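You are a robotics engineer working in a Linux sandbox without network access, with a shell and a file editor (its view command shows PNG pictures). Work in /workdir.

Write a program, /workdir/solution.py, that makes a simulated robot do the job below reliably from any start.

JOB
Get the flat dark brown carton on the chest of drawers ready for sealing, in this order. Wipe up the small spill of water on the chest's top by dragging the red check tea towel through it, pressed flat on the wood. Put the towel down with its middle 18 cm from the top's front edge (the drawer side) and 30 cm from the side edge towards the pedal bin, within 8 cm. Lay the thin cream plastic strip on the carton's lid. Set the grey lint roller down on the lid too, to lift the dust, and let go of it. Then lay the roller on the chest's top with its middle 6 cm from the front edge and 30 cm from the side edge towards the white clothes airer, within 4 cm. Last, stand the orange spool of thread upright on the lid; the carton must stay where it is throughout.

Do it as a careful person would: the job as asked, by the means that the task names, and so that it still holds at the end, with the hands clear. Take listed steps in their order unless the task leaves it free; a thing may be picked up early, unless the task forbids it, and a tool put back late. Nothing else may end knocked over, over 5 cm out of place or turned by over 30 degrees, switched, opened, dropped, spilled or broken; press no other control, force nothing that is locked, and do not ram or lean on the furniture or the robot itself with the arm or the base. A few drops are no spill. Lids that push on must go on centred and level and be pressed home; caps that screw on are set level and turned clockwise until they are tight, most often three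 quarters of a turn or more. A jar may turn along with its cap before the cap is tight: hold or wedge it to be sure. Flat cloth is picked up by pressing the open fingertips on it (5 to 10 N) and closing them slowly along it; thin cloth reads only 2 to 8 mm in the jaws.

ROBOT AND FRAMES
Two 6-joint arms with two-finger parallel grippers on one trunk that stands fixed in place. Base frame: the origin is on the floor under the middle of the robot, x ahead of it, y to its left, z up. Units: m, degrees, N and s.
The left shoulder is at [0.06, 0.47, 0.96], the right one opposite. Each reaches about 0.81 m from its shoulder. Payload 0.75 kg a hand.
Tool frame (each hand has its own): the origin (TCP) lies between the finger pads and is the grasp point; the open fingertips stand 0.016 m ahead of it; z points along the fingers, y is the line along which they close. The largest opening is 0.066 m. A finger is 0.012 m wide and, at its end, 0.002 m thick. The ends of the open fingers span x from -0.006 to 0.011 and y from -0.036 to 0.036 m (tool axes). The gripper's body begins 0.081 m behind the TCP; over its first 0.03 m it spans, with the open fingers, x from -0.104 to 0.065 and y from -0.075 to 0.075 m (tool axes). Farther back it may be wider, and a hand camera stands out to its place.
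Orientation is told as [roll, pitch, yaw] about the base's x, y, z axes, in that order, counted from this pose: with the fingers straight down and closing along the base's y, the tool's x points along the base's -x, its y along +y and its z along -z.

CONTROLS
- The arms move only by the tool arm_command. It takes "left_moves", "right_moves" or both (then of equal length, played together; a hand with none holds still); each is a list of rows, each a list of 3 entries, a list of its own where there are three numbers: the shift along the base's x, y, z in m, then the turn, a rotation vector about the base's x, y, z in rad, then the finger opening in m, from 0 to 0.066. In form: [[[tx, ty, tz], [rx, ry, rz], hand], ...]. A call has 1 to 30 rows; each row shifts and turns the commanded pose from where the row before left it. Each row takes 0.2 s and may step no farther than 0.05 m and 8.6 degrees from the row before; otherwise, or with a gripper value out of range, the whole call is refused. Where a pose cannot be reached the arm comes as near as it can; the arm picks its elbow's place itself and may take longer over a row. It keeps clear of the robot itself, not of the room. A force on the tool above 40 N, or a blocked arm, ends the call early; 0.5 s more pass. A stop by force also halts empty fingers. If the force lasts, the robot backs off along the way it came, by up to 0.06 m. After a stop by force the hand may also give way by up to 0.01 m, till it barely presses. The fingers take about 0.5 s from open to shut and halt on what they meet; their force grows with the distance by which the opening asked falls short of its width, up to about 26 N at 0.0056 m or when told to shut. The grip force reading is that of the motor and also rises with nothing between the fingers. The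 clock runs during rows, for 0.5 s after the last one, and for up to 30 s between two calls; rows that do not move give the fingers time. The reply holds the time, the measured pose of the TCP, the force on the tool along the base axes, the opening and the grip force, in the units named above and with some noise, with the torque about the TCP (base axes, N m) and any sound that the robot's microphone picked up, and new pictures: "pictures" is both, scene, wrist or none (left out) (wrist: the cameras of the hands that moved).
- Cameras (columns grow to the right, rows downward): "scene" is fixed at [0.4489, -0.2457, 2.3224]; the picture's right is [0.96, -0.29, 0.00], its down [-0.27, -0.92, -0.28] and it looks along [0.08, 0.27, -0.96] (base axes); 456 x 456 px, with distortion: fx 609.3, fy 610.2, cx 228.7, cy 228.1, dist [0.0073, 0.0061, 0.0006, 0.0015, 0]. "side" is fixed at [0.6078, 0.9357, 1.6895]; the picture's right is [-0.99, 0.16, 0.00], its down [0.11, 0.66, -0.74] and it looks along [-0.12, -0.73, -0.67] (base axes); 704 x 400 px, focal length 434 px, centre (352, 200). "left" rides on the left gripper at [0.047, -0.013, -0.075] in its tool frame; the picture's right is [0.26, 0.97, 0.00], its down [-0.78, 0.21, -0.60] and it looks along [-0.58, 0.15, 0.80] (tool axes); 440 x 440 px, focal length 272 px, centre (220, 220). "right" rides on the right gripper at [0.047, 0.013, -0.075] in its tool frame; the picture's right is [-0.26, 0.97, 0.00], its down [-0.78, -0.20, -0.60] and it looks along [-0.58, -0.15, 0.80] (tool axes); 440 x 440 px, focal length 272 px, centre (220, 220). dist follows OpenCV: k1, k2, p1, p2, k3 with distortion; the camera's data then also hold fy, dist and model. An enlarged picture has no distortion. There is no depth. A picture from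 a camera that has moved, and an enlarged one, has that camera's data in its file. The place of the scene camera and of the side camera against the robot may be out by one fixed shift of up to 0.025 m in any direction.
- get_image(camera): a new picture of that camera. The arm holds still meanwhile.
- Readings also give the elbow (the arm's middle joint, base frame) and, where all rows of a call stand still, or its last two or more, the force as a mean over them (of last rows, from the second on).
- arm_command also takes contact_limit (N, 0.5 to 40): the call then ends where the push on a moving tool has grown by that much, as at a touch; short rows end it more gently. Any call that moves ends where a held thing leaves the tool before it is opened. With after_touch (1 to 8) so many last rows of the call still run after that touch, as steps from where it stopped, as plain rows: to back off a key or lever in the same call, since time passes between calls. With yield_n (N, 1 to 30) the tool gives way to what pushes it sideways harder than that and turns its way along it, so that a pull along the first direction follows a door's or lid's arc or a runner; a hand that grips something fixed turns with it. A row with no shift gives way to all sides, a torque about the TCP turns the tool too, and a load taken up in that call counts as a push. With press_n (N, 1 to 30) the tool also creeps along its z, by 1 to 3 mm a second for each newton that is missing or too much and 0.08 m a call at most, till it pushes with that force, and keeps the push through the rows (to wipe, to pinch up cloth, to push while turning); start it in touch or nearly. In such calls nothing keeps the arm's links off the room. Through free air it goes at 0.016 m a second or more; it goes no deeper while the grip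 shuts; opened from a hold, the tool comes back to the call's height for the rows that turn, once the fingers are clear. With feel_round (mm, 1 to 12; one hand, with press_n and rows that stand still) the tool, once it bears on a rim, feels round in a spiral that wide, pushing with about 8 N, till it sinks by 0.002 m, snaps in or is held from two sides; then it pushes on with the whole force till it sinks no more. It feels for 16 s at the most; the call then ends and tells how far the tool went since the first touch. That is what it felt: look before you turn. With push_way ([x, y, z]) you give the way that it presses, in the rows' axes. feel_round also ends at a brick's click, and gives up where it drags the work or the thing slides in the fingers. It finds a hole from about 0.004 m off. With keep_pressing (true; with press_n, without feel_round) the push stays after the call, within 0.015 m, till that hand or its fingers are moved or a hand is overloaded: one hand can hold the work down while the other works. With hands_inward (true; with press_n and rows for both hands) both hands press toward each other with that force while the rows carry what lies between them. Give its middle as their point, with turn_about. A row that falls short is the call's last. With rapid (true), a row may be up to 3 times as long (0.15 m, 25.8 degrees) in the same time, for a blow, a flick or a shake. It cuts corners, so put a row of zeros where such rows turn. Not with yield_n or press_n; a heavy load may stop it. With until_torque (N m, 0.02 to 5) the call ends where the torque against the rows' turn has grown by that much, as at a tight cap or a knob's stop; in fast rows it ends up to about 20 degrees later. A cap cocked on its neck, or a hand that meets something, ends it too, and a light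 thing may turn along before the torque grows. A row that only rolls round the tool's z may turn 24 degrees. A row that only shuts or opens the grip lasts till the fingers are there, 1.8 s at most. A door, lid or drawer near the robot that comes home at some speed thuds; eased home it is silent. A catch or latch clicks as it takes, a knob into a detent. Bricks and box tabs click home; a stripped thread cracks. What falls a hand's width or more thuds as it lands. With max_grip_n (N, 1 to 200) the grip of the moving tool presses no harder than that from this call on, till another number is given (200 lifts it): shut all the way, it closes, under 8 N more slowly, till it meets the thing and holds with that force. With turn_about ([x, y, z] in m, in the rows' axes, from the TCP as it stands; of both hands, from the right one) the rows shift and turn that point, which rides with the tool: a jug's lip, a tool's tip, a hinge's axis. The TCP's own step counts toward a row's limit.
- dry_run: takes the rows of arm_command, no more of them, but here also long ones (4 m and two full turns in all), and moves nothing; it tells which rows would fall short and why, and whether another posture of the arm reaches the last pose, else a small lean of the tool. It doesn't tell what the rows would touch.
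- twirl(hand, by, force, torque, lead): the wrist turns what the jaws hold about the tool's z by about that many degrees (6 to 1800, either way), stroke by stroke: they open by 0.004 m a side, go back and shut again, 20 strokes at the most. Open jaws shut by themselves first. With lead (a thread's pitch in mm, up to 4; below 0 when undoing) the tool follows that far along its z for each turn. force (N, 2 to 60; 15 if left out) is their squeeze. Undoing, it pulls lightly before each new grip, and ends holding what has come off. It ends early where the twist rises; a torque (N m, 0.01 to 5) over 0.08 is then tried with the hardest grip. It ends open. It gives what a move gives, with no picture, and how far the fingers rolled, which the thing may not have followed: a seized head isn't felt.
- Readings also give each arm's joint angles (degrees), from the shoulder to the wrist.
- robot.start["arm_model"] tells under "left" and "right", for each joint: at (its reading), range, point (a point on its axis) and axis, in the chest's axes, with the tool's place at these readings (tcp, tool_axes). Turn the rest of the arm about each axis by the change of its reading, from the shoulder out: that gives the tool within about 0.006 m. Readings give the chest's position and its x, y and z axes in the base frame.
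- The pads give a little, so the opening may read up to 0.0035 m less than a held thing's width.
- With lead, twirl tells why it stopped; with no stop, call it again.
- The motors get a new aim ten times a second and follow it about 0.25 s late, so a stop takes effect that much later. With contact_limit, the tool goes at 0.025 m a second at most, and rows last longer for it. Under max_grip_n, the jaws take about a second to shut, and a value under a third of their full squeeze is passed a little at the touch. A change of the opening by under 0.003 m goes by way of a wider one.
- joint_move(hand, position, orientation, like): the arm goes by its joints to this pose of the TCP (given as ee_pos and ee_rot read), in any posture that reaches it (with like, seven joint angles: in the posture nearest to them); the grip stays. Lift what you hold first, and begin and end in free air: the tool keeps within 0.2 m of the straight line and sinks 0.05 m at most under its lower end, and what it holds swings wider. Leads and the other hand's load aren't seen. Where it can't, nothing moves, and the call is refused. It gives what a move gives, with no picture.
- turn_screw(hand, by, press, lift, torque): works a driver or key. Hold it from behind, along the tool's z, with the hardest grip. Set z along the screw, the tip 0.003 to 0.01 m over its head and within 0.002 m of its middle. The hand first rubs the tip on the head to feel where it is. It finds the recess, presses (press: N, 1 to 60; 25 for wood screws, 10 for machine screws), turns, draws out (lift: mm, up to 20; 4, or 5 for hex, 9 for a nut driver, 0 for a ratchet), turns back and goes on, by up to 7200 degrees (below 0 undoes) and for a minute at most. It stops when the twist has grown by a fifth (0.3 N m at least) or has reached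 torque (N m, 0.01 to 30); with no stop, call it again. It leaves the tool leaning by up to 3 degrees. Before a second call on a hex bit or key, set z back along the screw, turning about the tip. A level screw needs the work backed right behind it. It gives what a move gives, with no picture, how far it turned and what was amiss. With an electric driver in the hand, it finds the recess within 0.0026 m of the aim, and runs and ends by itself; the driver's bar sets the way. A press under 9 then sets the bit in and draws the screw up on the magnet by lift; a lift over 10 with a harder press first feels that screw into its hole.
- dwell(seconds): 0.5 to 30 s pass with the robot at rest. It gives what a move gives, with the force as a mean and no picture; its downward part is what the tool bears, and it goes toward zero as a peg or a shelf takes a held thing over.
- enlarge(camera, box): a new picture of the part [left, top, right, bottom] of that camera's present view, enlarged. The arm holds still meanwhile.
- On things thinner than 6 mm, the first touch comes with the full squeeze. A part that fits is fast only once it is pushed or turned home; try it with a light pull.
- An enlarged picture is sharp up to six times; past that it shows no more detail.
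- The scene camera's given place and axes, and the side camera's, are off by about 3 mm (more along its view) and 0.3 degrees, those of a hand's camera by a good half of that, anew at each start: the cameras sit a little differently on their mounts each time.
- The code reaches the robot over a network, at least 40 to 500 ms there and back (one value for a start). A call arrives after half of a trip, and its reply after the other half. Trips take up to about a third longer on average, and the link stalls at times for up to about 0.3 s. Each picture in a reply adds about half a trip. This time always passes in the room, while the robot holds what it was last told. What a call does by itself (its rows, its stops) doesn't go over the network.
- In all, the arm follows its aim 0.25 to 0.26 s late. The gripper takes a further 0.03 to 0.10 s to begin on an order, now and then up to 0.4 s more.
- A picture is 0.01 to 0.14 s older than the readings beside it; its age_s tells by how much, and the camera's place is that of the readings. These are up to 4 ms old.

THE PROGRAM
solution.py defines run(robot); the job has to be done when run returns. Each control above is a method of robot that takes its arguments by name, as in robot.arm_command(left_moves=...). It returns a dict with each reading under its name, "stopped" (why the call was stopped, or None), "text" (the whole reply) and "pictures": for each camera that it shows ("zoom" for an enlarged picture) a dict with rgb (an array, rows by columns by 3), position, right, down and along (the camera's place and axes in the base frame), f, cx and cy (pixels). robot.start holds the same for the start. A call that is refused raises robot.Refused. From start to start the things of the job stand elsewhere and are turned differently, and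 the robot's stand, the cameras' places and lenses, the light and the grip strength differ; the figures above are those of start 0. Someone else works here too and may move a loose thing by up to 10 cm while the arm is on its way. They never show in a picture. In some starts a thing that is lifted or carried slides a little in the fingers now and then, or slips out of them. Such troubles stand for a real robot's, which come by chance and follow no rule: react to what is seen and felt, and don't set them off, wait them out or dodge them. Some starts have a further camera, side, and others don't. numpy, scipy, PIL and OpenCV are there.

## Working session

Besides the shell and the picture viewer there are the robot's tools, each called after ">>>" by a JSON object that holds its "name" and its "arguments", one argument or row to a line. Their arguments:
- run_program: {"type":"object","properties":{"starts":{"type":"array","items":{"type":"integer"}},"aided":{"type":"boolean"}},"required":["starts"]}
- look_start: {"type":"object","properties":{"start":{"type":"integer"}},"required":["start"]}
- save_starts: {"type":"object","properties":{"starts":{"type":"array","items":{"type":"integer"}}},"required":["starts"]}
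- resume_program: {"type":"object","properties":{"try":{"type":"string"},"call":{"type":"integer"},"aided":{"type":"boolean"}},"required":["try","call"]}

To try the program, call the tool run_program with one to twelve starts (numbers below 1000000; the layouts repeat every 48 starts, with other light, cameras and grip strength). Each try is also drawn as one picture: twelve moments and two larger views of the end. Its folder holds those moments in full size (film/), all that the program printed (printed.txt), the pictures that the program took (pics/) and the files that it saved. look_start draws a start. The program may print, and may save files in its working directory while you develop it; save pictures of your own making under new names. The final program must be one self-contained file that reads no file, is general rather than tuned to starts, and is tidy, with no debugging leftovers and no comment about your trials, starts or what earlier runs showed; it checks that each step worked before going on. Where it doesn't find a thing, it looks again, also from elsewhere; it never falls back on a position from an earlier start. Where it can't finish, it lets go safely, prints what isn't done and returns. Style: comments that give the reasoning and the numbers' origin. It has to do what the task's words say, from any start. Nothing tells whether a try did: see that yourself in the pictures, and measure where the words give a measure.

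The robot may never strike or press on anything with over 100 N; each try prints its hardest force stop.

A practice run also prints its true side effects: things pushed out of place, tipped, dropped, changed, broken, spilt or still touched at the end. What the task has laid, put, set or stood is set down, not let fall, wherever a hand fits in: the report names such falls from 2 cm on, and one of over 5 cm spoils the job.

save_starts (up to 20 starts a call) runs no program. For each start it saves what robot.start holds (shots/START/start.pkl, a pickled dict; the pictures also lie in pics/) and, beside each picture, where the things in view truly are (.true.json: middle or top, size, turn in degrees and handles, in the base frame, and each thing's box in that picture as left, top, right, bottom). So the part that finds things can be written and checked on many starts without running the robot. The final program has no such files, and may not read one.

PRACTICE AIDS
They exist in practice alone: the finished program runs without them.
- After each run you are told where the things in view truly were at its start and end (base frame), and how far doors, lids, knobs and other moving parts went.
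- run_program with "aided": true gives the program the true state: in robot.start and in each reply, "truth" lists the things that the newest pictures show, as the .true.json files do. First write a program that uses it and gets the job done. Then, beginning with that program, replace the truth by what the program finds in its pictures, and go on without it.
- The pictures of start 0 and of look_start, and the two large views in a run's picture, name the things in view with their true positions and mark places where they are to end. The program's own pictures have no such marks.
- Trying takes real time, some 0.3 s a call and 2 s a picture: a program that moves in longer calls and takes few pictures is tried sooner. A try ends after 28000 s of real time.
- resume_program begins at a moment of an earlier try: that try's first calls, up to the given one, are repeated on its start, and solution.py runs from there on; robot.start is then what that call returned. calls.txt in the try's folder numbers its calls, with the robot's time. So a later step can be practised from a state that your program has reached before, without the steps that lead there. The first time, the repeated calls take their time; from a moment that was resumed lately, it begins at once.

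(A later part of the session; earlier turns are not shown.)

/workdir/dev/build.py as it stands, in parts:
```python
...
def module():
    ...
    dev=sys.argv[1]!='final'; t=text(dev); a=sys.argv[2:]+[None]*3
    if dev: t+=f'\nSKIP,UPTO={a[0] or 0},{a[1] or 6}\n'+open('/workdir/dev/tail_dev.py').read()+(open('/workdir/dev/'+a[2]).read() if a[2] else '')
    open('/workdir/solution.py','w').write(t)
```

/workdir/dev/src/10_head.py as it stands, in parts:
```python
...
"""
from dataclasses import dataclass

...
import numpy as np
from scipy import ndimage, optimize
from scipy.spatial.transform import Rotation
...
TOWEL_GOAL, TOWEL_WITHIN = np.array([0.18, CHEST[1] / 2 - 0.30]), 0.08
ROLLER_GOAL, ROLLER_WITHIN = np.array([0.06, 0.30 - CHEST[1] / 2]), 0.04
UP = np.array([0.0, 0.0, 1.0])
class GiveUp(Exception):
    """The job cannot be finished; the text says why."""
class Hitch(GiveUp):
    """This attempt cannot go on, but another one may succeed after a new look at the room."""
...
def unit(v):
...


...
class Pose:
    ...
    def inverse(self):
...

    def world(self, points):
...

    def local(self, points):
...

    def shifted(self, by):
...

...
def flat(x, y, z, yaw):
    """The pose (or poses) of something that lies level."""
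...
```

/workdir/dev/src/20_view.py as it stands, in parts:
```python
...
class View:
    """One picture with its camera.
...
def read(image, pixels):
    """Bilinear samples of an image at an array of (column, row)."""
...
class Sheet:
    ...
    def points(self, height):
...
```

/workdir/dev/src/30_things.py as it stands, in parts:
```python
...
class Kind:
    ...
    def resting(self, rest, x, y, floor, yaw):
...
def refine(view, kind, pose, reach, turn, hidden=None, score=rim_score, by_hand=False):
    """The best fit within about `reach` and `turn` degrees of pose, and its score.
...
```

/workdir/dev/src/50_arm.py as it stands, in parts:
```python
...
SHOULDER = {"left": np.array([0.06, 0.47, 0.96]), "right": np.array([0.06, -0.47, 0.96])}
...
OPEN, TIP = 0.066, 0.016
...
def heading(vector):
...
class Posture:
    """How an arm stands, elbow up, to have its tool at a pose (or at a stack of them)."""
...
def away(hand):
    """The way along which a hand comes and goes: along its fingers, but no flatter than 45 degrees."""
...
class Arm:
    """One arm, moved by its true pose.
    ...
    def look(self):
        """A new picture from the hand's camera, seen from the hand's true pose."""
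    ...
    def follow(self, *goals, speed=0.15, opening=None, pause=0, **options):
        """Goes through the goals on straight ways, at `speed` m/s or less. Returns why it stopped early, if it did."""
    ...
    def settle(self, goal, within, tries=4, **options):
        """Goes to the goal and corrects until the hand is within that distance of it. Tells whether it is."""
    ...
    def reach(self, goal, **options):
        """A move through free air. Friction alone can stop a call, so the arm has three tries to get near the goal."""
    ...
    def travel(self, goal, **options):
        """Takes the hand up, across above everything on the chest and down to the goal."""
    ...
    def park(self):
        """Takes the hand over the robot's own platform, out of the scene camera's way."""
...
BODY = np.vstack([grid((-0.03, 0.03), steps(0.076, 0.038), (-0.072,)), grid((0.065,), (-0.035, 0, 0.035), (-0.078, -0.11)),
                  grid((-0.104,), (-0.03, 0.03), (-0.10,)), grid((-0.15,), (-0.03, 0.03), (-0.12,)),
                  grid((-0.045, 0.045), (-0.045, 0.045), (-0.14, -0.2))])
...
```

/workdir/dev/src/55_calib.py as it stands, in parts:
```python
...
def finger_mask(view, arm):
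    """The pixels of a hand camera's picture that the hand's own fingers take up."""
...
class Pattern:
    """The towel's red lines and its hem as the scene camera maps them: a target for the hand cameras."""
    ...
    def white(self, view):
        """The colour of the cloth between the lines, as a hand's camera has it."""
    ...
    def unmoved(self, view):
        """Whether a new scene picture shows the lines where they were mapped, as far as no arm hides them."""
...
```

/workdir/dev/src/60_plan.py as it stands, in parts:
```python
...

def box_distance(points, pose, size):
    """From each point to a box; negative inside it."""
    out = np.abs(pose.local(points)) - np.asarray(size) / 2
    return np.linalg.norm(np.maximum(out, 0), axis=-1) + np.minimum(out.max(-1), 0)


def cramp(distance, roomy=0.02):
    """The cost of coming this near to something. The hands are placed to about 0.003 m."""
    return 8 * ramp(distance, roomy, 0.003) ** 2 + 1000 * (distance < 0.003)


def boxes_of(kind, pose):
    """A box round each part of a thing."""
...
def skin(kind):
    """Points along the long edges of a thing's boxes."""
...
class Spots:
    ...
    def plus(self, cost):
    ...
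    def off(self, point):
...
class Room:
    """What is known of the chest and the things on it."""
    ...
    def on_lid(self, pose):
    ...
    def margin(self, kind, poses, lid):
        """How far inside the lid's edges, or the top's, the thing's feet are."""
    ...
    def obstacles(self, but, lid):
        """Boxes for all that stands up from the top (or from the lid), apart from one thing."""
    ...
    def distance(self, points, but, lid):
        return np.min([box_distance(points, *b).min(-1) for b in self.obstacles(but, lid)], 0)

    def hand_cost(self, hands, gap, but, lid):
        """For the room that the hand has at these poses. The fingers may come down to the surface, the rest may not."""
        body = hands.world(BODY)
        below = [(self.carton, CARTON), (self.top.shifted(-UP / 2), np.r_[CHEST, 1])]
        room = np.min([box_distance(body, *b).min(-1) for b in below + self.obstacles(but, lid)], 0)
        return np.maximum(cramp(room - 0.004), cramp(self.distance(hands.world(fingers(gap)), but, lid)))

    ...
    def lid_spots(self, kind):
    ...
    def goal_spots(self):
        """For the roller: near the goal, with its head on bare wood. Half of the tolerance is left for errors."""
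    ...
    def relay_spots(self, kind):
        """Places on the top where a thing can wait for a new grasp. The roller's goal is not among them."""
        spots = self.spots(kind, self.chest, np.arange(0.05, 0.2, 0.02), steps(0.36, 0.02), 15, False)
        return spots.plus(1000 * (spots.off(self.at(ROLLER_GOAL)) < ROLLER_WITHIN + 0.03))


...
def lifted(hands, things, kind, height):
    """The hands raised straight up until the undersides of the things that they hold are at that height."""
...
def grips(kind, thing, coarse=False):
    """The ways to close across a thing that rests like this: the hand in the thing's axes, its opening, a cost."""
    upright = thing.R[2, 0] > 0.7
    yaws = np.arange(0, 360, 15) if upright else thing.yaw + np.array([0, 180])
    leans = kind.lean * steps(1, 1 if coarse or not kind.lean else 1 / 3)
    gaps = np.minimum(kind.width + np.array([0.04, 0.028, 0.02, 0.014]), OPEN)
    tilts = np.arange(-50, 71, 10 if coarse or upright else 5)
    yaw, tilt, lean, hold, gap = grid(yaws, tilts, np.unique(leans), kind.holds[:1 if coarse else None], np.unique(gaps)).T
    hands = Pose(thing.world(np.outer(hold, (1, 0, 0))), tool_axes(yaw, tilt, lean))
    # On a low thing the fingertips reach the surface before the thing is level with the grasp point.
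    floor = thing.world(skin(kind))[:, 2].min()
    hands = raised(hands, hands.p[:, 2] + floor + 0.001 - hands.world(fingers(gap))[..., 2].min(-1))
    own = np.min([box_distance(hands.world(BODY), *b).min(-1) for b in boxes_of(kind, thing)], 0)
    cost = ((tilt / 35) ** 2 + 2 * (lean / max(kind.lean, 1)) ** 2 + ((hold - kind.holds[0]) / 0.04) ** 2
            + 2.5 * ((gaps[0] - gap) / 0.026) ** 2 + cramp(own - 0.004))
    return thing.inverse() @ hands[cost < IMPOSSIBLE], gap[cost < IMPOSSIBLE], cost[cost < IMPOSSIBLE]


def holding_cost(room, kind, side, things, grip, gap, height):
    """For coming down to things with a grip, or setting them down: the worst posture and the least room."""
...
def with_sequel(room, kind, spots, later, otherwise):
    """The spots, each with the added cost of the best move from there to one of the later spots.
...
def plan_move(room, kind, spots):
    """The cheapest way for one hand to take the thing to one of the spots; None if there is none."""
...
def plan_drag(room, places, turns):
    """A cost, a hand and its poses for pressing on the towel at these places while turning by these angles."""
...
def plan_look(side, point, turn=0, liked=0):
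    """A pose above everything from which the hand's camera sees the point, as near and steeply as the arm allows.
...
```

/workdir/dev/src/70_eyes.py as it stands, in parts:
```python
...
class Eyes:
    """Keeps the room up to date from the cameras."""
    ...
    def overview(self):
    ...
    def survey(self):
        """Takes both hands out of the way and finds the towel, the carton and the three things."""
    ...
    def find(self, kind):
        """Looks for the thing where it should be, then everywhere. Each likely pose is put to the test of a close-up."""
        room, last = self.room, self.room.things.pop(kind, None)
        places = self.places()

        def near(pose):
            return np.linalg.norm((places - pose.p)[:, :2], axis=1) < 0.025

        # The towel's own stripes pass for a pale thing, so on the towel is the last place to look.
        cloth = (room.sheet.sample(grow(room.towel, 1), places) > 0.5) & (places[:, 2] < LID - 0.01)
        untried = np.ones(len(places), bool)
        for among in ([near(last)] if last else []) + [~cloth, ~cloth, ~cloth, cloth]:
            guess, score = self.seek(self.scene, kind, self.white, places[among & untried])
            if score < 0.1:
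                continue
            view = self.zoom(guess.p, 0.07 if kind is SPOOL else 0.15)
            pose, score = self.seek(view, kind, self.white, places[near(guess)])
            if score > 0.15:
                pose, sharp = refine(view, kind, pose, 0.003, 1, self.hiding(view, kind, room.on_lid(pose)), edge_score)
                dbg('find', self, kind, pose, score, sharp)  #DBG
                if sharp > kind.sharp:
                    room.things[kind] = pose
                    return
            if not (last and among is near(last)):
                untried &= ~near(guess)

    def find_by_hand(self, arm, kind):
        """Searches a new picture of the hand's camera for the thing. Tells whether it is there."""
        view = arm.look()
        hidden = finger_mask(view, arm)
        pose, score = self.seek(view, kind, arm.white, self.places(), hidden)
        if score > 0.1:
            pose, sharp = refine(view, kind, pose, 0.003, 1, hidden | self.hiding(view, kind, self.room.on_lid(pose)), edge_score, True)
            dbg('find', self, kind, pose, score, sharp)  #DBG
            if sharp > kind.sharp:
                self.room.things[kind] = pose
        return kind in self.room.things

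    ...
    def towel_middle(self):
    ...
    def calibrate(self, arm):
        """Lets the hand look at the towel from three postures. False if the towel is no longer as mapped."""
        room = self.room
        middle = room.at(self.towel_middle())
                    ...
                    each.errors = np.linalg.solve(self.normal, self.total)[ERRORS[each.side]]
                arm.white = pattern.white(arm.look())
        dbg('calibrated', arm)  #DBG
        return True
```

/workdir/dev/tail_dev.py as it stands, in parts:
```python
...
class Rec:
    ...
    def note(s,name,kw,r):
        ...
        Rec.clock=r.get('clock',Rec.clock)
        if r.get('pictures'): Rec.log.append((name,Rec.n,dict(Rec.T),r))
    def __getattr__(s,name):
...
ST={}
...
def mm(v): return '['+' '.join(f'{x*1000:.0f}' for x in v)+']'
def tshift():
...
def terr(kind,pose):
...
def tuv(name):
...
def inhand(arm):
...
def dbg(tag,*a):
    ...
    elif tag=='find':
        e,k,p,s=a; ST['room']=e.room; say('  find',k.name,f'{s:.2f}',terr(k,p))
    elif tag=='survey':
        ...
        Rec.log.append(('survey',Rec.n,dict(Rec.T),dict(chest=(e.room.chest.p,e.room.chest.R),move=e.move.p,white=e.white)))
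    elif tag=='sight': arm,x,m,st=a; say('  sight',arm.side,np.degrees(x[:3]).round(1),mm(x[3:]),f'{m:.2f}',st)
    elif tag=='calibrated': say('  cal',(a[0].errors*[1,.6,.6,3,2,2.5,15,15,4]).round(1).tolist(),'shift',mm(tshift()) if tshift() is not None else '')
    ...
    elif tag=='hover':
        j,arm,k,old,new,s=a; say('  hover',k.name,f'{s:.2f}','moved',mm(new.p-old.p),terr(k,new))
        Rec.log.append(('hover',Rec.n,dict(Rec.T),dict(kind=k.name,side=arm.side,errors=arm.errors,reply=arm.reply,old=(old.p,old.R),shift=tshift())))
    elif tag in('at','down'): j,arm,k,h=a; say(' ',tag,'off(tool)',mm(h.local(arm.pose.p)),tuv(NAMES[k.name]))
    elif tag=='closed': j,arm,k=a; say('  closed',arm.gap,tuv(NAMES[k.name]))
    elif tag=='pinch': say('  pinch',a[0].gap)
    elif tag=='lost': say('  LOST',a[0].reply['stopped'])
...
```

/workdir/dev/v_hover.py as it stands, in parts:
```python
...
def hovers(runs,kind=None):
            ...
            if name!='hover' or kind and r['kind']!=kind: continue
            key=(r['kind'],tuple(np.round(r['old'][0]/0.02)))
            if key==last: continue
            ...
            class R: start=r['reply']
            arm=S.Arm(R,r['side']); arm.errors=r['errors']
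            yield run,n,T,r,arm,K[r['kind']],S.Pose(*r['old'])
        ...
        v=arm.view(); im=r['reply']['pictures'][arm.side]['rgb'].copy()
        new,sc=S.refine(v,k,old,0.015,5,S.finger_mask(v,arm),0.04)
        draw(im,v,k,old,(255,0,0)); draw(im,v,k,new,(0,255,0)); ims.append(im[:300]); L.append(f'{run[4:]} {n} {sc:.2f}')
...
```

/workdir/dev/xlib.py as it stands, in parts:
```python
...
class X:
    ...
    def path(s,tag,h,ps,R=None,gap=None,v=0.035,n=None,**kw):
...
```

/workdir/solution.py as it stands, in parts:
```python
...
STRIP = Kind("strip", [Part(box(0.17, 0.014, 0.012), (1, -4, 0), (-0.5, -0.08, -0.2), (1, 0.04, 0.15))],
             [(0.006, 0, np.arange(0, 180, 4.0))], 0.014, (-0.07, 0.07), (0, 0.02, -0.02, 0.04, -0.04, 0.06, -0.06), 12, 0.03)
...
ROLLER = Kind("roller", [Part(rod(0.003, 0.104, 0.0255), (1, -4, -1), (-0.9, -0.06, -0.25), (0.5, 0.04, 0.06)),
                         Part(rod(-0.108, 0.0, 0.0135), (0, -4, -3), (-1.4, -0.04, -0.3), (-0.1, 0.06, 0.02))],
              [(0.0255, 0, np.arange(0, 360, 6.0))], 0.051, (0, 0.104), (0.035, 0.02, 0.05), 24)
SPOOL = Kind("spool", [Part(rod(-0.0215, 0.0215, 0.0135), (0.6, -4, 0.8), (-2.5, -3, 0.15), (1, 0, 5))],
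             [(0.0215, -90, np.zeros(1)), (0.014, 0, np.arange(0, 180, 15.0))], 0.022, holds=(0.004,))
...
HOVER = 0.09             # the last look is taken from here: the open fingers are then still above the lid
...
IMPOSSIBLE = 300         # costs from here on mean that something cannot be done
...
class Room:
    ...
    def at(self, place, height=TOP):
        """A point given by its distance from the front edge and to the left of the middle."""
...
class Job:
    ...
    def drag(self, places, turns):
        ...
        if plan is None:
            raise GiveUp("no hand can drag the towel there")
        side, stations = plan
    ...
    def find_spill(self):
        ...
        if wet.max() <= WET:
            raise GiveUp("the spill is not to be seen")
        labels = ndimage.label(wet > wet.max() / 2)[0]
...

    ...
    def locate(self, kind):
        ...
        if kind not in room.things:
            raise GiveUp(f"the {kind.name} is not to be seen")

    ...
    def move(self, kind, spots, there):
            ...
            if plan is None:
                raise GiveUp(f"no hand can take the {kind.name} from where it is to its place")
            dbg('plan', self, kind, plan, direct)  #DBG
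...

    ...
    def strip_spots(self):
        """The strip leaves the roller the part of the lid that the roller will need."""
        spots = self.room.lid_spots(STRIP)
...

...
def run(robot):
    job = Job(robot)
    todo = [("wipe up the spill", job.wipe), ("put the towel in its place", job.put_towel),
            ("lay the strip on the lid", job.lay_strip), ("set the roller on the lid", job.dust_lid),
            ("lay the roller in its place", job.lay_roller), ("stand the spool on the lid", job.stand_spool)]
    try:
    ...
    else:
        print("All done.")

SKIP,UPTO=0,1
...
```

```bash
cd /workdir/dev; python - <<'EOF'
f='src/70_eyes.py'; t=open(f).read()
t=t.replace('''            if not (last and among is near(last)):
                untried &= ~near(guess)
''','''            untried &= ~near(guess)
''').replace("([near(last)] if last else [])","([] if last is None else [near(last)])")
t=t.replace('''            view = arm.look()
            if not pattern.unmoved''','''            view, hand = arm.look(), arm.pose
            if not pattern.unmoved''').replace('''                arm.white = pattern.white(arm.look())
''','''                view.camera = arm.pose @ hand.inverse() @ view.camera
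                arm.white = pattern.white(view)
''')
open(f,'w').write(t)
EOF
cat > src/80_job.py <<'EOF'

# ------------------------------------------------------------------ the job
TRIES = 7        # for each step, relays and second looks included
WET = 0.015      # water is duller than this even under glare; the wood's own grain is not


@dataclass
class Load:
    """A thing in a hand."""
    arm: Arm
    kind: Kind
    held: Pose        # of the thing in the tool's axes
    home: Pose        # where it was taken from
    plan: Plan

    @property
    def gripped(self):
        return abs(self.arm.gap - self.kind.width) < 0.008


class Job:
    def __init__(self, robot):
        self.arms = {side: Arm(robot, side) for side in SHOULDER}
        self.eyes = Eyes(robot, self.arms)
        self.load = self.spill = self.doubted = None

    @property
    def room(self):
        return self.eyes.room

    def ready(self, side):
        """The arm, with the other one out of its way."""
        for other in self.arms.values():
            if other.side != side:
                other.park()
        return self.arms[side]

    def look_at(self, place):
        """Takes the nearer hand to where its camera sees a place on the top."""
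        point = self.room.at(place)
        arm = self.ready(min(self.room.sides, key=lambda side: np.linalg.norm(point - SHOULDER[side])))
        arm.travel(plan_look(arm.side, point))
        return arm

    def prepare(self):
        """Calibrates both arms while the towel is still flat. An arm that is too far off to manage that is not used."""
        eyes = self.eyes
        eyes.survey()
        middle = self.room.at(eyes.towel_middle())
        for side in sorted(SHOULDER, key=lambda side: np.linalg.norm(middle - SHOULDER[side])):
            for _ in range(3):
                if not eyes.calibrate(self.ready(side)):
                    eyes.survey()
                elif self.arms[side].white is not None:
                    self.room.sides.append(side)
                    break
        if not self.room.sides:
            raise GiveUp("neither hand's camera can make out the towel")

    # ---- the towel
    def drag(self, side, stations):
        """Pinches the towel at the first station and drags it through the others, pressed on the wood."""
        dbg('drag', self, side, stations)  #DBG
        arm, start = self.ready(side), stations[0]
        pattern = Pattern(self.eyes.scene, self.room.sheet, self.room.towel)
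        arm.travel(start.shifted(0.04 * away(start)), opening=0.06)
        if not pattern.unmoved(self.eyes.overview()):
            raise Hitch("the towel has been moved")
        down = dict(push_way=[0, 0, -1])
        for force in (7, 9):
            arm.settle(start.shifted(0.02 * UP), 0.006, tries=2, speed=0.08, opening=0.06)
            arm.follow(start.shifted(0.001 * UP), speed=0.04)
            arm.follow(pause=5, press_n=force, **down)
            arm.follow(pause=12, opening=0.0, press_n=force, **down)
            # A fold reads 0.002 m, empty jaws 0.0003. Unpinched, the cloth still follows the pressing tips.
            dbg('pinch', arm)  #DBG
            if arm.gap > 0.001 or force == 9:
                break
            arm.settle(start.shifted(0.025 * UP), 0.012, tries=2, speed=0.08)
        for station in stations[1:]:
            for _ in range(2):
                if not arm.follow(station.shifted((arm.pose.p[2] - station.p[2]) * UP), speed=0.05, press_n=5, **down):
                    break
            dbg('station', self, arm)  #DBG
        arm.follow(arm.pose.shifted(0.012 * UP))
        arm.follow(pause=4, opening=0.045)
        arm.settle(arm.pose.shifted(0.03 * UP), 0.015, tries=2, speed=0.08)

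    def drag_by_best(self, spots, cost, course):
        """Drags the towel by the cheapest of the spots from which a hand can follow course(spot)."""
        plans = []
        for _ in range(8):
            spot = spots[np.argmin(cost)]
            strain, side, stations = plan_drag(self.room, *course(spot))
            plans.append((strain + cost.min(), side, stations))
            cost = cost + IMPOSSIBLE * (np.linalg.norm(spots - spot, axis=1) < 0.02)
        strain, side, stations = min(plans, key=lambda plan: plan[0])
        if strain > IMPOSSIBLE:
            raise GiveUp("no hand can drag the towel there")
        self.drag(side, stations)

    def inside_hems(self, by):
        sheet = self.room.sheet
        return sheet.flat[ndimage.distance_transform_edt(self.room.towel) * sheet.cell > by]

    def find_spill(self):
        """The cells of the spill and how dull it is; the hand cameras look if the scene camera shows none."""
        eyes = self.eyes
        wet = eyes.wet(eyes.scene)
        for left in (0, 0.2, -0.2):
            if wet.max() <= WET:
                arm = self.look_at((0.1, left))
                view = arm.look()
                wet = eyes.wet(view, finger_mask(view, arm))
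        if wet.max() <= WET:
            raise GiveUp("the spill is not to be seen")
        labels = ndimage.label(wet > wet.max() / 2)[0]
        return labels == labels.flat[np.argmax(wet)], wet.max()

    def wipe(self):
        room = self.room
        self.spill = self.spill or self.find_spill()
        spill, middle = room.sheet.flat[self.spill[0]].mean(0), self.eyes.towel_middle()
        dbg('spill', spill, self.spill[1], self.spill[0].sum())  #DBG

        def course(corner):
            # The strokes cover the spill's length; then the corner goes back, to bare the spill and the roller's goal.
            places = np.array([corner] + [spill + (0, left) for left in (0.005, 0.025, -0.025, 0.01)] + [spill + (0.085, 0)])
            # A sheet dragged at r from its middle turns by r x d / (r^2 + g^2), g being 0.155 m for this towel.
            r, d = corner - middle, places - corner
            return places, np.degrees((r[0] * d[:, 1] - r[1] * d[:, 0]) / (r @ r + 0.155 ** 2))

        # Led by a corner, the towel swings round and spares the things along the front edge. The
        # corner is the one near the spill and far from the roller, pressed 0.04 m inside its hems.
        spots = self.inside_hems(0.04)
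        cost = 150 * np.linalg.norm(spots - spill, axis=1) - 200 * np.linalg.norm(spots - middle, axis=1)
        if ROLLER in room.things:
            cost -= 30 * np.linalg.norm(spots - room.chest.local(room.things[ROLLER].p)[:2], axis=1)
        self.drag_by_best(spots, cost - cost.min(), course)
        return True

    def still_wet(self):
        """The share of the spill that is left, beyond a few drops."""
        patch, dull = self.spill
        left = self.eyes.wet(self.eyes.scene)[patch]
        dbg('left', left.max(), np.mean(left > dull / 2), np.mean(self.room.towel[patch]))  #DBG
        return np.mean(left > max(dull / 2, WET)) - 0.05

    def towel_miss(self):
        """The middle of the towel's outline is found to about 0.01 m."""
        return np.linalg.norm(self.eyes.towel_middle() - TOWEL_GOAL) - (TOWEL_WITHIN - 0.012)

    def put_towel(self):
        """Pulls the towel nearer to its place, if the wiping did not leave it there."""
        if self.towel_miss() > 0:
            middle = self.eyes.towel_middle()
            # It is aimed 0.025 m behind the goal, to keep it off the things along the front edge.
            way = TOWEL_GOAL + (0.025, 0) - middle
            # Pulled on the line through its middle it does not turn. The cloth ahead of the pinch
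            # rucks up rather than pushes, so well inside the hem it leaves the roller alone.
            spots = self.inside_hems(0.05)
            cost = 100 * np.linalg.norm(spots - middle - 0.04 * unit(way), axis=1)
            self.drag_by_best(spots, cost, lambda spot: ([spot, spot + way], [0, 0]))
        return True

    # ---- the other things
    def locate(self, kind):
        """The thing's pose. If the scene camera missed it, it looks again, and then the hands go and look."""
        things = self.room.things
        if kind not in things:
            self.eyes.survey()
        for place in ((0.06, -0.3), (0.06, -0.1), (0.25, -0.26), (0.06, 0.2), (0.2, -0.05)):
            if kind in things or self.eyes.find_by_hand(self.look_at(place), kind):
                return things[kind]
        raise GiveUp(f"the {kind.name} is not to be seen")

    def approach(self, arm, kind, plan):
        """Takes the open hand down round the thing, looking again at each stage. Returns the thing's pose."""
        thing = self.room.things[kind]
        # If the hand's camera doubted this very pose and the scene camera has found it again, it stands.
        sure = self.doubted is not None and np.linalg.norm(self.doubted.p - thing.p) < 0.006
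        enough = kind.sharp
        for distance in (HOVER, 0.045, 0.018):
            hand = thing @ plan.grip
            stage = hand.shifted(distance * away(hand))
            if distance == HOVER:
                arm.travel(stage, opening=OPEN)
            else:
                arm.settle(stage, 0.004, tries=3, speed=0.06)
            view = arm.look()
            seen, score = refine(view, kind, thing, 0.009 if distance == HOVER else 0.003, 3, finger_mask(view, arm), edge_score, True)
            dbg('hover', self, arm, kind, thing, seen, score, distance)  #DBG
            if score > kind.sharp:
                thing = seen
            elif score < enough and not sure:
                self.doubted = self.room.things[kind]
                raise Hitch(f"the {kind.name} is not where it was")
            if distance == HOVER:
                # Closer by, less of the outline is in view, so only a marked drop means that the thing has gone.
                enough = 0.6 * score
                hand = thing @ plan.grip
                arm.follow(hand.shifted(0.075 * away(hand)), opening=plan.gap, pause=2)
        arm.settle(thing @ plan.grip, 0.003, tries=3, speed=0.06)
        dbg('at', self, arm, kind, thing @ plan.grip)  #DBG
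        return thing

    def pick(self, arm, kind, plan):
        """Takes the thing and lifts it."""
        thing = self.approach(arm, kind, plan)
        arm.follow(pause=5, opening=max(kind.width - 0.008, 0))
        arm.follow(pause=1, opening=0.0)
        self.load = Load(arm, kind, arm.pose.inverse() @ thing, thing, plan)
        dbg('closed', self, arm, kind)  #DBG
        self.check_grip()
        hand = thing @ plan.grip
        arm.follow(hand.shifted(0.035 * UP), speed=0.06)
        self.check_grip()
        arm.settle(lifted(hand, thing, kind, plan.height), 0.012, tries=3, speed=0.12)

    def check_grip(self):
        if not self.load.gripped:
            dbg('lost', self.load.arm)  #DBG
            raise Hitch(f"the {self.load.kind.name} is not in the hand")

    def set_down(self, target):
        """Carries the load over the target and lowers it there in stages, so that the joints' friction is mended on the way."""
        load = self.load
        arm, hand = load.arm, target @ load.held.inverse()
        self.check_grip()
        arm.reach(lifted(hand, target, load.kind, load.plan.height))
        dbg('over', self, arm, load)  #DBG
        for height, within, tries in ((0.025, 0.004, 2), (0.009, 0.003, 2), (0, 0.003, 1)):
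            self.check_grip()
            arm.settle(hand.shifted(height * UP), within, tries, speed=0.07)
        dbg('down', self, arm, load.kind, hand)  #DBG
        self.check_grip()
        self.room.things[load.kind] = target
        self.release()

    def release(self):
        """Opens slowly, takes the load off the fingertips and draws the hand away."""
        arm, gap = self.load.arm, self.load.plan.gap
        arm.opening = max(arm.gap - 0.006, 0)
        arm.follow(pause=5, opening=max(gap, arm.gap))
        self.load = None
        start = arm.pose
        arm.follow(start.shifted(0.012 * UP), speed=0.04)
        arm.follow(start.shifted(0.012 * UP + 0.06 * away(start)), speed=0.08)

    def let_go(self):
        """After a trouble: a thing that is still held goes back to where it came from, and the jaws open."""
        if self.load is not None and self.load.gripped:
            self.set_down(self.load.home)
        elif self.load is not None:
            self.release()

    def move(self, kind, spots):
        """Takes the thing to one of spots(), or else to a place on the top from which a new grasp can.

        Tells whether it went the whole way.
        """
        room = self.room
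        self.locate(kind)
        final = spots()
        plan, direct = plan_move(room, kind, final), True
        if plan is None or plan.cost > final.cost.min() + 22:
            relay = plan_move(room, kind, with_sequel(room, kind, room.relay_spots(kind), final, IMPOSSIBLE))
            # The second grasp has its own risk, which is taken as a cost of 6.
            if relay is not None and (plan is None or relay.cost + 6 < plan.cost):
                plan, direct = relay, False
        if plan is None:
            raise GiveUp(f"no hand can take the {kind.name} from where it is to its place")
        dbg('plan', self, kind, plan, direct)  #DBG
        self.pick(self.ready(plan.side), kind, plan)
        self.set_down(plan.target)
        return direct

    def roller_spots(self):
        """On the lid, preferably where one grasp can take the roller on to its goal."""
        return with_sequel(self.room, ROLLER, self.room.lid_spots(ROLLER), self.room.goal_spots(), 40)

    def strip_spots(self):
        """The strip leaves the roller the part of the lid that the roller will need."""
        spots, later = self.room.lid_spots(STRIP), self.roller_spots()
        plan = plan_move(self.room, ROLLER, later) if ROLLER in self.room.things else None
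        roller = plan.target if plan else later.poses[np.argmin(later.cost)]
        near = np.min([box_distance(spots.poses.world(skin(STRIP)), *b).min(-1) for b in boxes_of(ROLLER, roller)], 0)
        return spots.plus(np.minimum(2 * cramp(near, 0.035), 30))

    def lid_miss(self, kind):
        """How far the thing is from resting as it should, 0.005 m inside the lid's edges."""
        pose = self.locate(kind)
        upright = pose.R[2, 0] > 0.7
        return 0.005 - self.room.margin(kind, pose, True) if self.room.on_lid(pose) and upright == (kind is SPOOL) else 1

    def roller_miss(self):
        """The roller's middle is found to a few millimetres; 0.01 m of the tolerance is left for that."""
        pose = self.locate(ROLLER)
        return np.linalg.norm((pose.p - self.room.at(ROLLER_GOAL))[:2]) - (ROLLER_WITHIN - 0.01) + self.room.on_lid(pose)

    def steps(self):
        return [Step("wipe up the spill", self.wipe, self.still_wet, False),
                Step("put the towel in its place", self.put_towel, self.towel_miss, True),
                Step("lay the strip on the lid", lambda: self.move(STRIP, self.strip_spots), lambda: self.lid_miss(STRIP), True),
                Step("set the roller on the lid", lambda: self.move(ROLLER, self.roller_spots), lambda: self.lid_miss(ROLLER), False),
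                Step("lay the roller in its place", lambda: self.move(ROLLER, lambda: self.room.goal_spots()), self.roller_miss, True),
                Step("stand the spool on the lid", lambda: self.move(SPOOL, lambda: self.room.lid_spots(SPOOL)),
                     lambda: self.lid_miss(SPOOL), True)]

    def work(self, step):
        """Makes one attempt at a step, takes the hands away and looks whether it worked."""
        step.tries += 1
        if step.tries > TRIES:
            raise GiveUp(f"{TRIES} attempts to {step.name} did not work")
        try:
            went = step.attempt()
        except Hitch as hitch:
            print(f"Looking again: {hitch}.")
            dbg('HITCH', hitch)  #DBG
            self.let_go()
            went = False
        if not (went and all(arm.parked for arm in self.arms.values())):
            self.eyes.survey()
        step.done = went and step.miss() <= 0
        dbg('done' if step.done else 'again', step.name)  #DBG


@dataclass
class Step:
    name: str
    attempt: Callable     # tells whether it went all the way
    miss: Callable        # how far the result is from being right; 0 or less if it is
    lasts: bool           # whether the result must still hold at the end
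    done: bool = False
    tries: int = 0


def run(robot):
    job = Job(robot)
    todo = job.steps()
    todo = dbg('steps', todo) or todo  #DBG
    try:
        job.prepare()
        carton = job.room.carton
        while not all(step.done for step in todo):
            job.work(next(step for step in todo if not step.done))
            # Before the last step and after it, what was done earlier is checked again.
            for step in todo[:-1] if all(step.done for step in todo[:-1]) else ():
                step.done = not step.lasts or step.miss() < 0.01
        for arm in job.arms.values():
            arm.park()
    except (GiveUp, robot.Refused) as trouble:
        print(f"Stopped: {trouble}. Not done: {'; '.join(step.name for step in todo if not step.done)}.")
        with suppress(GiveUp, robot.Refused):
            job.let_go()
            for arm in job.arms.values():
                arm.park()
    else:
        moved = np.linalg.norm(job.room.carton.p - carton.p)
        print("All done." if moved < 0.015 else f"All steps are done, but the carton has moved by {moved:.3f} m.")
EOF
sed -i 's/^from dataclasses import dataclass$/from contextlib import suppress\nfrom dataclasses import dataclass\nfrom typing import Callable/; s/from scipy import ndimage, optimize/from scipy import ndimage/' src/10_head.py
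python - <<'EOF'
f='/workdir/dev/tail_dev.py'; t=open(f).read()
t=t.replace("""e,k,p,s=a; ST['room']=e.room; say('  find',k.name,f'{s:.2f}',terr(k,p))""","""e,k,p,s,sh=a; ST['room']=e.room; say('  find',k.name,f'{s:.2f}/{sh:.2f}',terr(k,p))""")
t=t.replace("""arm,x,m,st=a; say('  sight',arm.side,np.degrees(x[:3]).round(1),mm(x[3:]),f'{m:.2f}',st)""","""arm,x,m=a; say('  sight',arm.side,np.degrees(x[:3]).round(1),mm(x[3:]),f'{m:.2f}'); Rec.log.append(('sight',Rec.n,dict(Rec.T),dict(side=arm.side,errors=arm.errors,reply=arm.reply,shift=tshift())))""")
t=t.replace("""j,arm,k,old,new,s=a; say('  hover',k.name,f'{s:.2f}','moved',mm(new.p-old.p),terr(k,new))""","""j,arm,k,old,new,s,d=a; say('  hover',k.name,f'{d*1000:.0f}',f'{s:.2f}','moved',mm(new.p-old.p),terr(k,new))""")
t=t.replace("reply=arm.reply,old=(old.p,old.R),shift=tshift())))","reply=dict(arm.reply,pictures=Rec.last),old=(old.p,old.R),shift=tshift(),dist=d)))")
t=t.replace("        if r.get('pictures'): Rec.log.append((name,Rec.n,dict(Rec.T),r))","        if r.get('pictures'): Rec.log.append((name,Rec.n,dict(Rec.T),r)); Rec.last=r['pictures']")
t=t.replace("""    elif tag=='pinch':""","""    elif tag=='steps': return a[0][SKIP:UPTO]
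    elif tag=='station':
        j,arm=a
        if TRACE: j.eyes.overview(); say('  station',tuv('red check tea towel'),'roller',tuv('lint roller'),'strip',tuv('plastic strip'))
    elif tag=='over':
        j,arm,l=a; arm.look(); say('  over',inhand(arm),'held',mm(l.held.p))
        Rec.log.append(('over',Rec.n,dict(Rec.T),dict(kind=l.kind.name,side=arm.side,errors=arm.errors,reply=dict(arm.reply,pictures=Rec.last),held=(l.held.p,l.held.R),shift=tshift())))
    elif tag=='pinch':""")
import re
t=re.sub(r"for _n in \('wipe'.*\n","TRACE=UPTO<=2\n",t)
open(f,'w').write(t)
f='/workdir/dev/v_hover.py'; t=open(f).read()
t=t.replace("            key=(r['kind'],tuple(np.round(r['old'][0]/0.02)))","            key=(r['kind'],tuple(np.round(r['old'][0]/0.02)),r.get('dist'))")
t=t.replace("arm=S.Arm(R,r['side']); arm.errors=r['errors']","arm=S.Arm(R,r['side']); arm.errors=r['errors']; arm.view=lambda arm=arm,r=r:S.View(r['reply']['pictures'][arm.side],arm.pose@arm.reading.inverse())")
t=t.replace("S.refine(v,k,old,0.015,5,S.finger_mask(v,arm),0.04)","S.refine(v,k,old,0.009,3,S.finger_mask(v,arm),S.edge_score,True)")
open(f,'w').write(t)
EOF
cat > t_plan.py <<'EOF'
from common import *; import build,time,sys; S=build.module()
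def room_of(T,O=None):
    O0=np.array(T['chest of drawers top']['top'])-[0.223,0,0]; sh=np.zeros(3) if O is None else np.r_[O,0.95]-O0; r=S.Room(S.flat(*(O0+sh),0)); r.sides=['left','right']
    P=lambda n:S.flat(*(T[n]['centre']+sh),T[n]['yaw'])
    r.carton=P('brown carton'); r.things={S.STRIP:P('plastic strip'),S.ROLLER:P('lint roller'),S.SPOOL:S.SPOOL.resting(0,*(T['thread spool']['centre']+sh)[:2],0.95,0)}
    f=r.sheet.flat; r.towel=(f[...,0]>0.085)&(f[...,0]<0.385)&(f[...,1]>-0.07)&(f[...,1]<0.35)
    return r
def say(r,k,p):
    h=r.things[k]@p.grip; g=p.target@p.grip; z=h.R[:,2]; t=r.chest.local(p.target.p)
    return f"{k.name[:3]} {p.side[0]} c{p.cost:.0f} g{p.gap*1000:.0f} x{p.grip.p[0]*1000:.0f} t{np.degrees(np.arccos(-z[2]))*np.sign(-h.R[2,0]+1e-9):.0f} l{abs(np.degrees(np.arcsin(h.R[2,1]))):.0f} r{S.Posture(p.side,h).reach*100:.0f}/{S.Posture(p.side,g).reach*100:.0f}"+(f" >{t[0]*100:.0f},{t[1]*100:.0f},{p.target.yaw:.0f}" if VERB else '')
VERB=False
def simulate(r,skip=2):
    o=[]
    class E: room=r
    j=S.Job.__new__(S.Job); j.eyes=E; j.ready=lambda s:None
    def pick(arm,k,p): o.append(say(r,k,p)); j.k=k
    def down(t): r.things[j.k]=t
    j.pick,j.set_down=pick,down
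    try:
        for st in j.steps()[skip:]:
            for n in range(4):
                if st.attempt(): break
                o[-1]='RELAY '+o[-1]
    except S.GiveUp as e: o.append('FAIL '+str(e))
    return o
if __name__=='__main__':
  for a in (range(36) if len(sys.argv)<2 else sys.argv[1:]):
    a=str(a).split(','); s=int(a[0]); d,T=load(s); t=time.time(); r=room_of(T,list(map(float,a[1:])) or None)
    print(s,' '.join(f'{x:.2f}' for x in r.chest.p[:2]),' | '.join(simulate(r)),f'{time.time()-t:.0f}s',flush=True)
EOF
timeout 500 python t_plan.py 6 7 0 3 10
```

```text
6 0.45 0.15 str r c17 g28 x-70 t40 l4 r47/54 | FAIL no hand can take the roller from where it is to its place 12s
7 0.40 0.05 str r c12 g42 x68 t28 l12 r41/54 | FAIL no hand can take the roller from where it is to its place 17s
0 0.35 0.20 str l c11 g54 x70 t50 l0 r44/54 | RELAY rol l c29 g66 x35 t5 l0 r38/44 | rol l c29 g66 x17 t38 l24 r33/55 | rol l c8 g66 x17 t38 l24 r55/44 | spo r c3 g62 x4 t40 l0 r37/50 46s
3 0.30 -0.25 str r c8 g28 x-23 t16 l12 r31/51 | rol r c7 g66 x51 t29 l16 r48/42 | rol r c5 g65 x50 t-9 l8 r51/45 | spo r c1 g62 x4 t10 l0 r35/49 37s
10 0.40 0.35 str l c8 g54 x73 t45 l4 r40/53 | rol l c12 g66 x17 t38 l24 r36/52 | rol l c5 g66 x17 t38 l24 r52/40 | spo l c6 g62 x4 t50 l0 r51/52 23s
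```

```bash
cd /workdir/dev; python - <<'EOF'
f='src/60_plan.py'; t=open(f).read()
t=t.replace('''        spots = self.spots(kind, self.chest, np.arange(0.05, 0.2, 0.02), steps(0.36, 0.02), 15, False)
        return spots.plus(1000 * (spots.off(self.at(ROLLER_GOAL)) < ROLLER_WITHIN + 0.03))''','''        spots = self.spots(kind, self.chest, np.arange(0.03, 0.2, 0.02), steps(0.3, 0.02), 15, False)
        return spots.plus(1000 * (spots.off(self.at(ROLLER_GOAL)) < ROLLER_WITHIN + 0.012))''')
open(f,'w').write(t)
EOF
python -m cProfile -s tottime t_plan.py 6 7 2>&1 | head -28 | cut -c1-250
```

```text
6 0.45 0.15 str r c17 g28 x-70 t40 l4 r47/54 | FAIL no hand can take the roller from where it is to its place 13s
7 0.40 0.05 str r c12 g42 x68 t28 l12 r41/54 | RELAY rol l c24 g66 x50 t26 l8 r39/51 | rol r c19 g66 x17 t38 l24 r53/52 | rol r c8 g66 x17 t38 l24 r52/49 | spo r c2 g62 x4 t30 l0 r38/50 29s
         1202889 function calls (1186349 primitive calls) in 42.825 seconds

   Ordered by: internal time

   ncalls  tottime  percall  cumtime  percall filename:lineno(function)
    28227   19.382    0.001   19.382    0.001 {method 'reduce' of 'numpy.ufunc' objects}
     3360    5.284    0.002   27.452    0.008 S:741(box_distance)
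     3388    4.119    0.001    4.119    0.001 S:84(local)
     1831    2.504    0.001    2.520    0.001 S:81(world)
     6194    1.850    0.000    7.600    0.001 _linalg.py:2623(norm)
     3516    1.224    0.000    1.931    0.001 numeric.py:1556(cross)
      624    1.039    0.002    2.896    0.005 S:477(__init__)
       11    0.655    0.060   17.082    1.553 S:916(plan_move)
       64    0.579    0.009    0.579    0.009 {method 'argsort' of 'numpy.ndarray' objects}
     2268    0.568    0.000    2.770    0.001 S:470(angle_about)
      895    0.534    0.001    0.535    0.001 S:71(__matmul__)
      430    0.476    0.001    0.479    0.001 S:644(fingers)
     8924    0.392    0.000    0.392    0.000 {method 'astype' of 'numpy.ndarray' objects}
     2180    0.333    0.000    1.127    0.001 S:45(unit)
      612    0.222    0.000    3.037    0.005 S:490(cost)
      154    0.186    0.001    0.467    0.003 S:536(away)
       18    0.181    0.010    0.183    0.010 S:460(tool_axes)
    68/65    0.129    0.002    0.135    0.002 {built-in method _imp.create_dynamic}
    21096    0.118    0.000    0.176    0.000 numeric.py:1420(normalize_axis_tuple)
     2472    0.108    0.000    0.215    0.000 S:60(ramp)
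      260    0.106    0.000    0.817    0.003 S:515(glide)
```

```bash
cd /workdir/dev; python - <<'EOF'
f='src/60_plan.py'; t=open(f).read()
a=t.index('def box_distance('); b=t.index('def cramp(')
t=t[:a]+'''def box_distance(points, boxes):
    """From each set of points (the last axis but one) to the nearest of some boxes, each a pose and a size."""
    columns = np.ascontiguousarray(points.reshape(-1, 3).T, np.float32)
    least = np.inf
    for pose, size in boxes:
        out = np.abs(np.float32(pose.R.T) @ columns - np.float32(pose.p @ pose.R)[:, None]) - np.float32(size)[:, None] / 2
        least = np.minimum(least, np.sum(np.maximum(out, 0) ** 2, 0))
    return np.sqrt(least.reshape(points.shape[:-1]).min(-1))


'''+t[b:]
t=t.replace("return np.min([box_distance(points, *b).min(-1) for b in self.obstacles(but, lid)], 0)","return box_distance(points, self.obstacles(but, lid))")
t=t.replace('''        body = hands.world(BODY)
''','').replace("room = np.min([box_distance(body, *b).min(-1) for b in below + self.obstacles(but, lid)], 0)","room = box_distance(hands.world(BODY), below + self.obstacles(but, True))")
t=t.replace("own = np.min([box_distance(hands.world(BODY), *b).min(-1) for b in boxes_of(kind, thing)], 0)","own = box_distance(hands.world(BODY), boxes_of(kind, thing))")
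open(f,'w').write(t)
f='src/80_job.py'; t=open(f).read()
t=t.replace("near = np.min([box_distance(spots.poses.world(skin(STRIP)), *b).min(-1) for b in boxes_of(ROLLER, roller)], 0)","near = box_distance(spots.poses.world(skin(STRIP)), boxes_of(ROLLER, roller))")
open(f,'w').write(t)
EOF
cat > /tmp/a.py <<'EOF'
import sys; sys.path.insert(0,'/workdir/dev')
from t_plan import *
d,T=load(6); r=room_of(T); K=S.ROLLER; del r.things[S.STRIP]
t=time.time(); final=S.with_sequel(r,K,r.lid_spots(K),r.goal_spots(),40); print('final',len(final.cost),final.cost.min(),(final.cost<40).sum(),time.time()-t)
def show(sp,n=12):
    for k in np.argsort(sp.cost)[:n]: print('  ',(r.chest.local(sp.poses.p[k])[:2]*1000).round(),round(sp.poses[k].yaw),sp.cost[k].round(1))
show(final,5)
rs=r.relay_spots(K); sq=S.with_sequel(r,K,rs,final,300); print('relay',len(rs.cost),len(sq.cost)); show(sq,20)
g,gap,c=S.grips(K,r.things[K]); pk=c+S.holding_cost(r,K,'left',r.things[K],g,gap,0.99); ok=pk<300; print('left grips',ok.sum(),len(ok))
h=r.things[K]@g[ok]; print(sorted(set(zip((S.heading(h.R[:,1])-90).round(-1),(np.degrees(np.arctan2(-h.R[:,2,0],-h.R[:,2,2]))).round(-1)))))
e=S.holding_cost(r,K,'left',sq.poses[:,None],g[ok],gap[ok],0.99); print((e<300).sum())
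EOF
python /tmp/a.py | sed 's/np.float64(\([-0-9.]*\))/\1/g'
```

```text
final 2014 40.0 0 1.1831839084625244
   [ 250. -260.] 165 40.0
   [ 250. -260.] 0 40.0
   [ 250. -260.] -15 40.0
   [ 250. -260.] 180 40.0
   [ 250. -260.] 15 40.0
relay 3256 0
left grips 1174 2246
[(-260.0, -50.0), (-260.0, -40.0), (-260.0, -30.0), (-260.0, -20.0), (-260.0, -10.0), (-260.0, -0.0), (-260.0, 10.0), (-260.0, 20.0), (-260.0, 30.0), (-260.0, 40.0), (-250.0, -50.0), (-250.0, -40.0), (-80.0, -40.0), (-80.0, -30.0), (-80.0, -20.0), (-80.0, -10.0), (-80.0, -0.0), (-80.0, 10.0), (-80.0, 20.0), (-80.0, 30.0), (-80.0, 40.0), (-80.0, 50.0), (-70.0, 40.0), (-70.0, 50.0), (-70.0, 60.0)]
0
```

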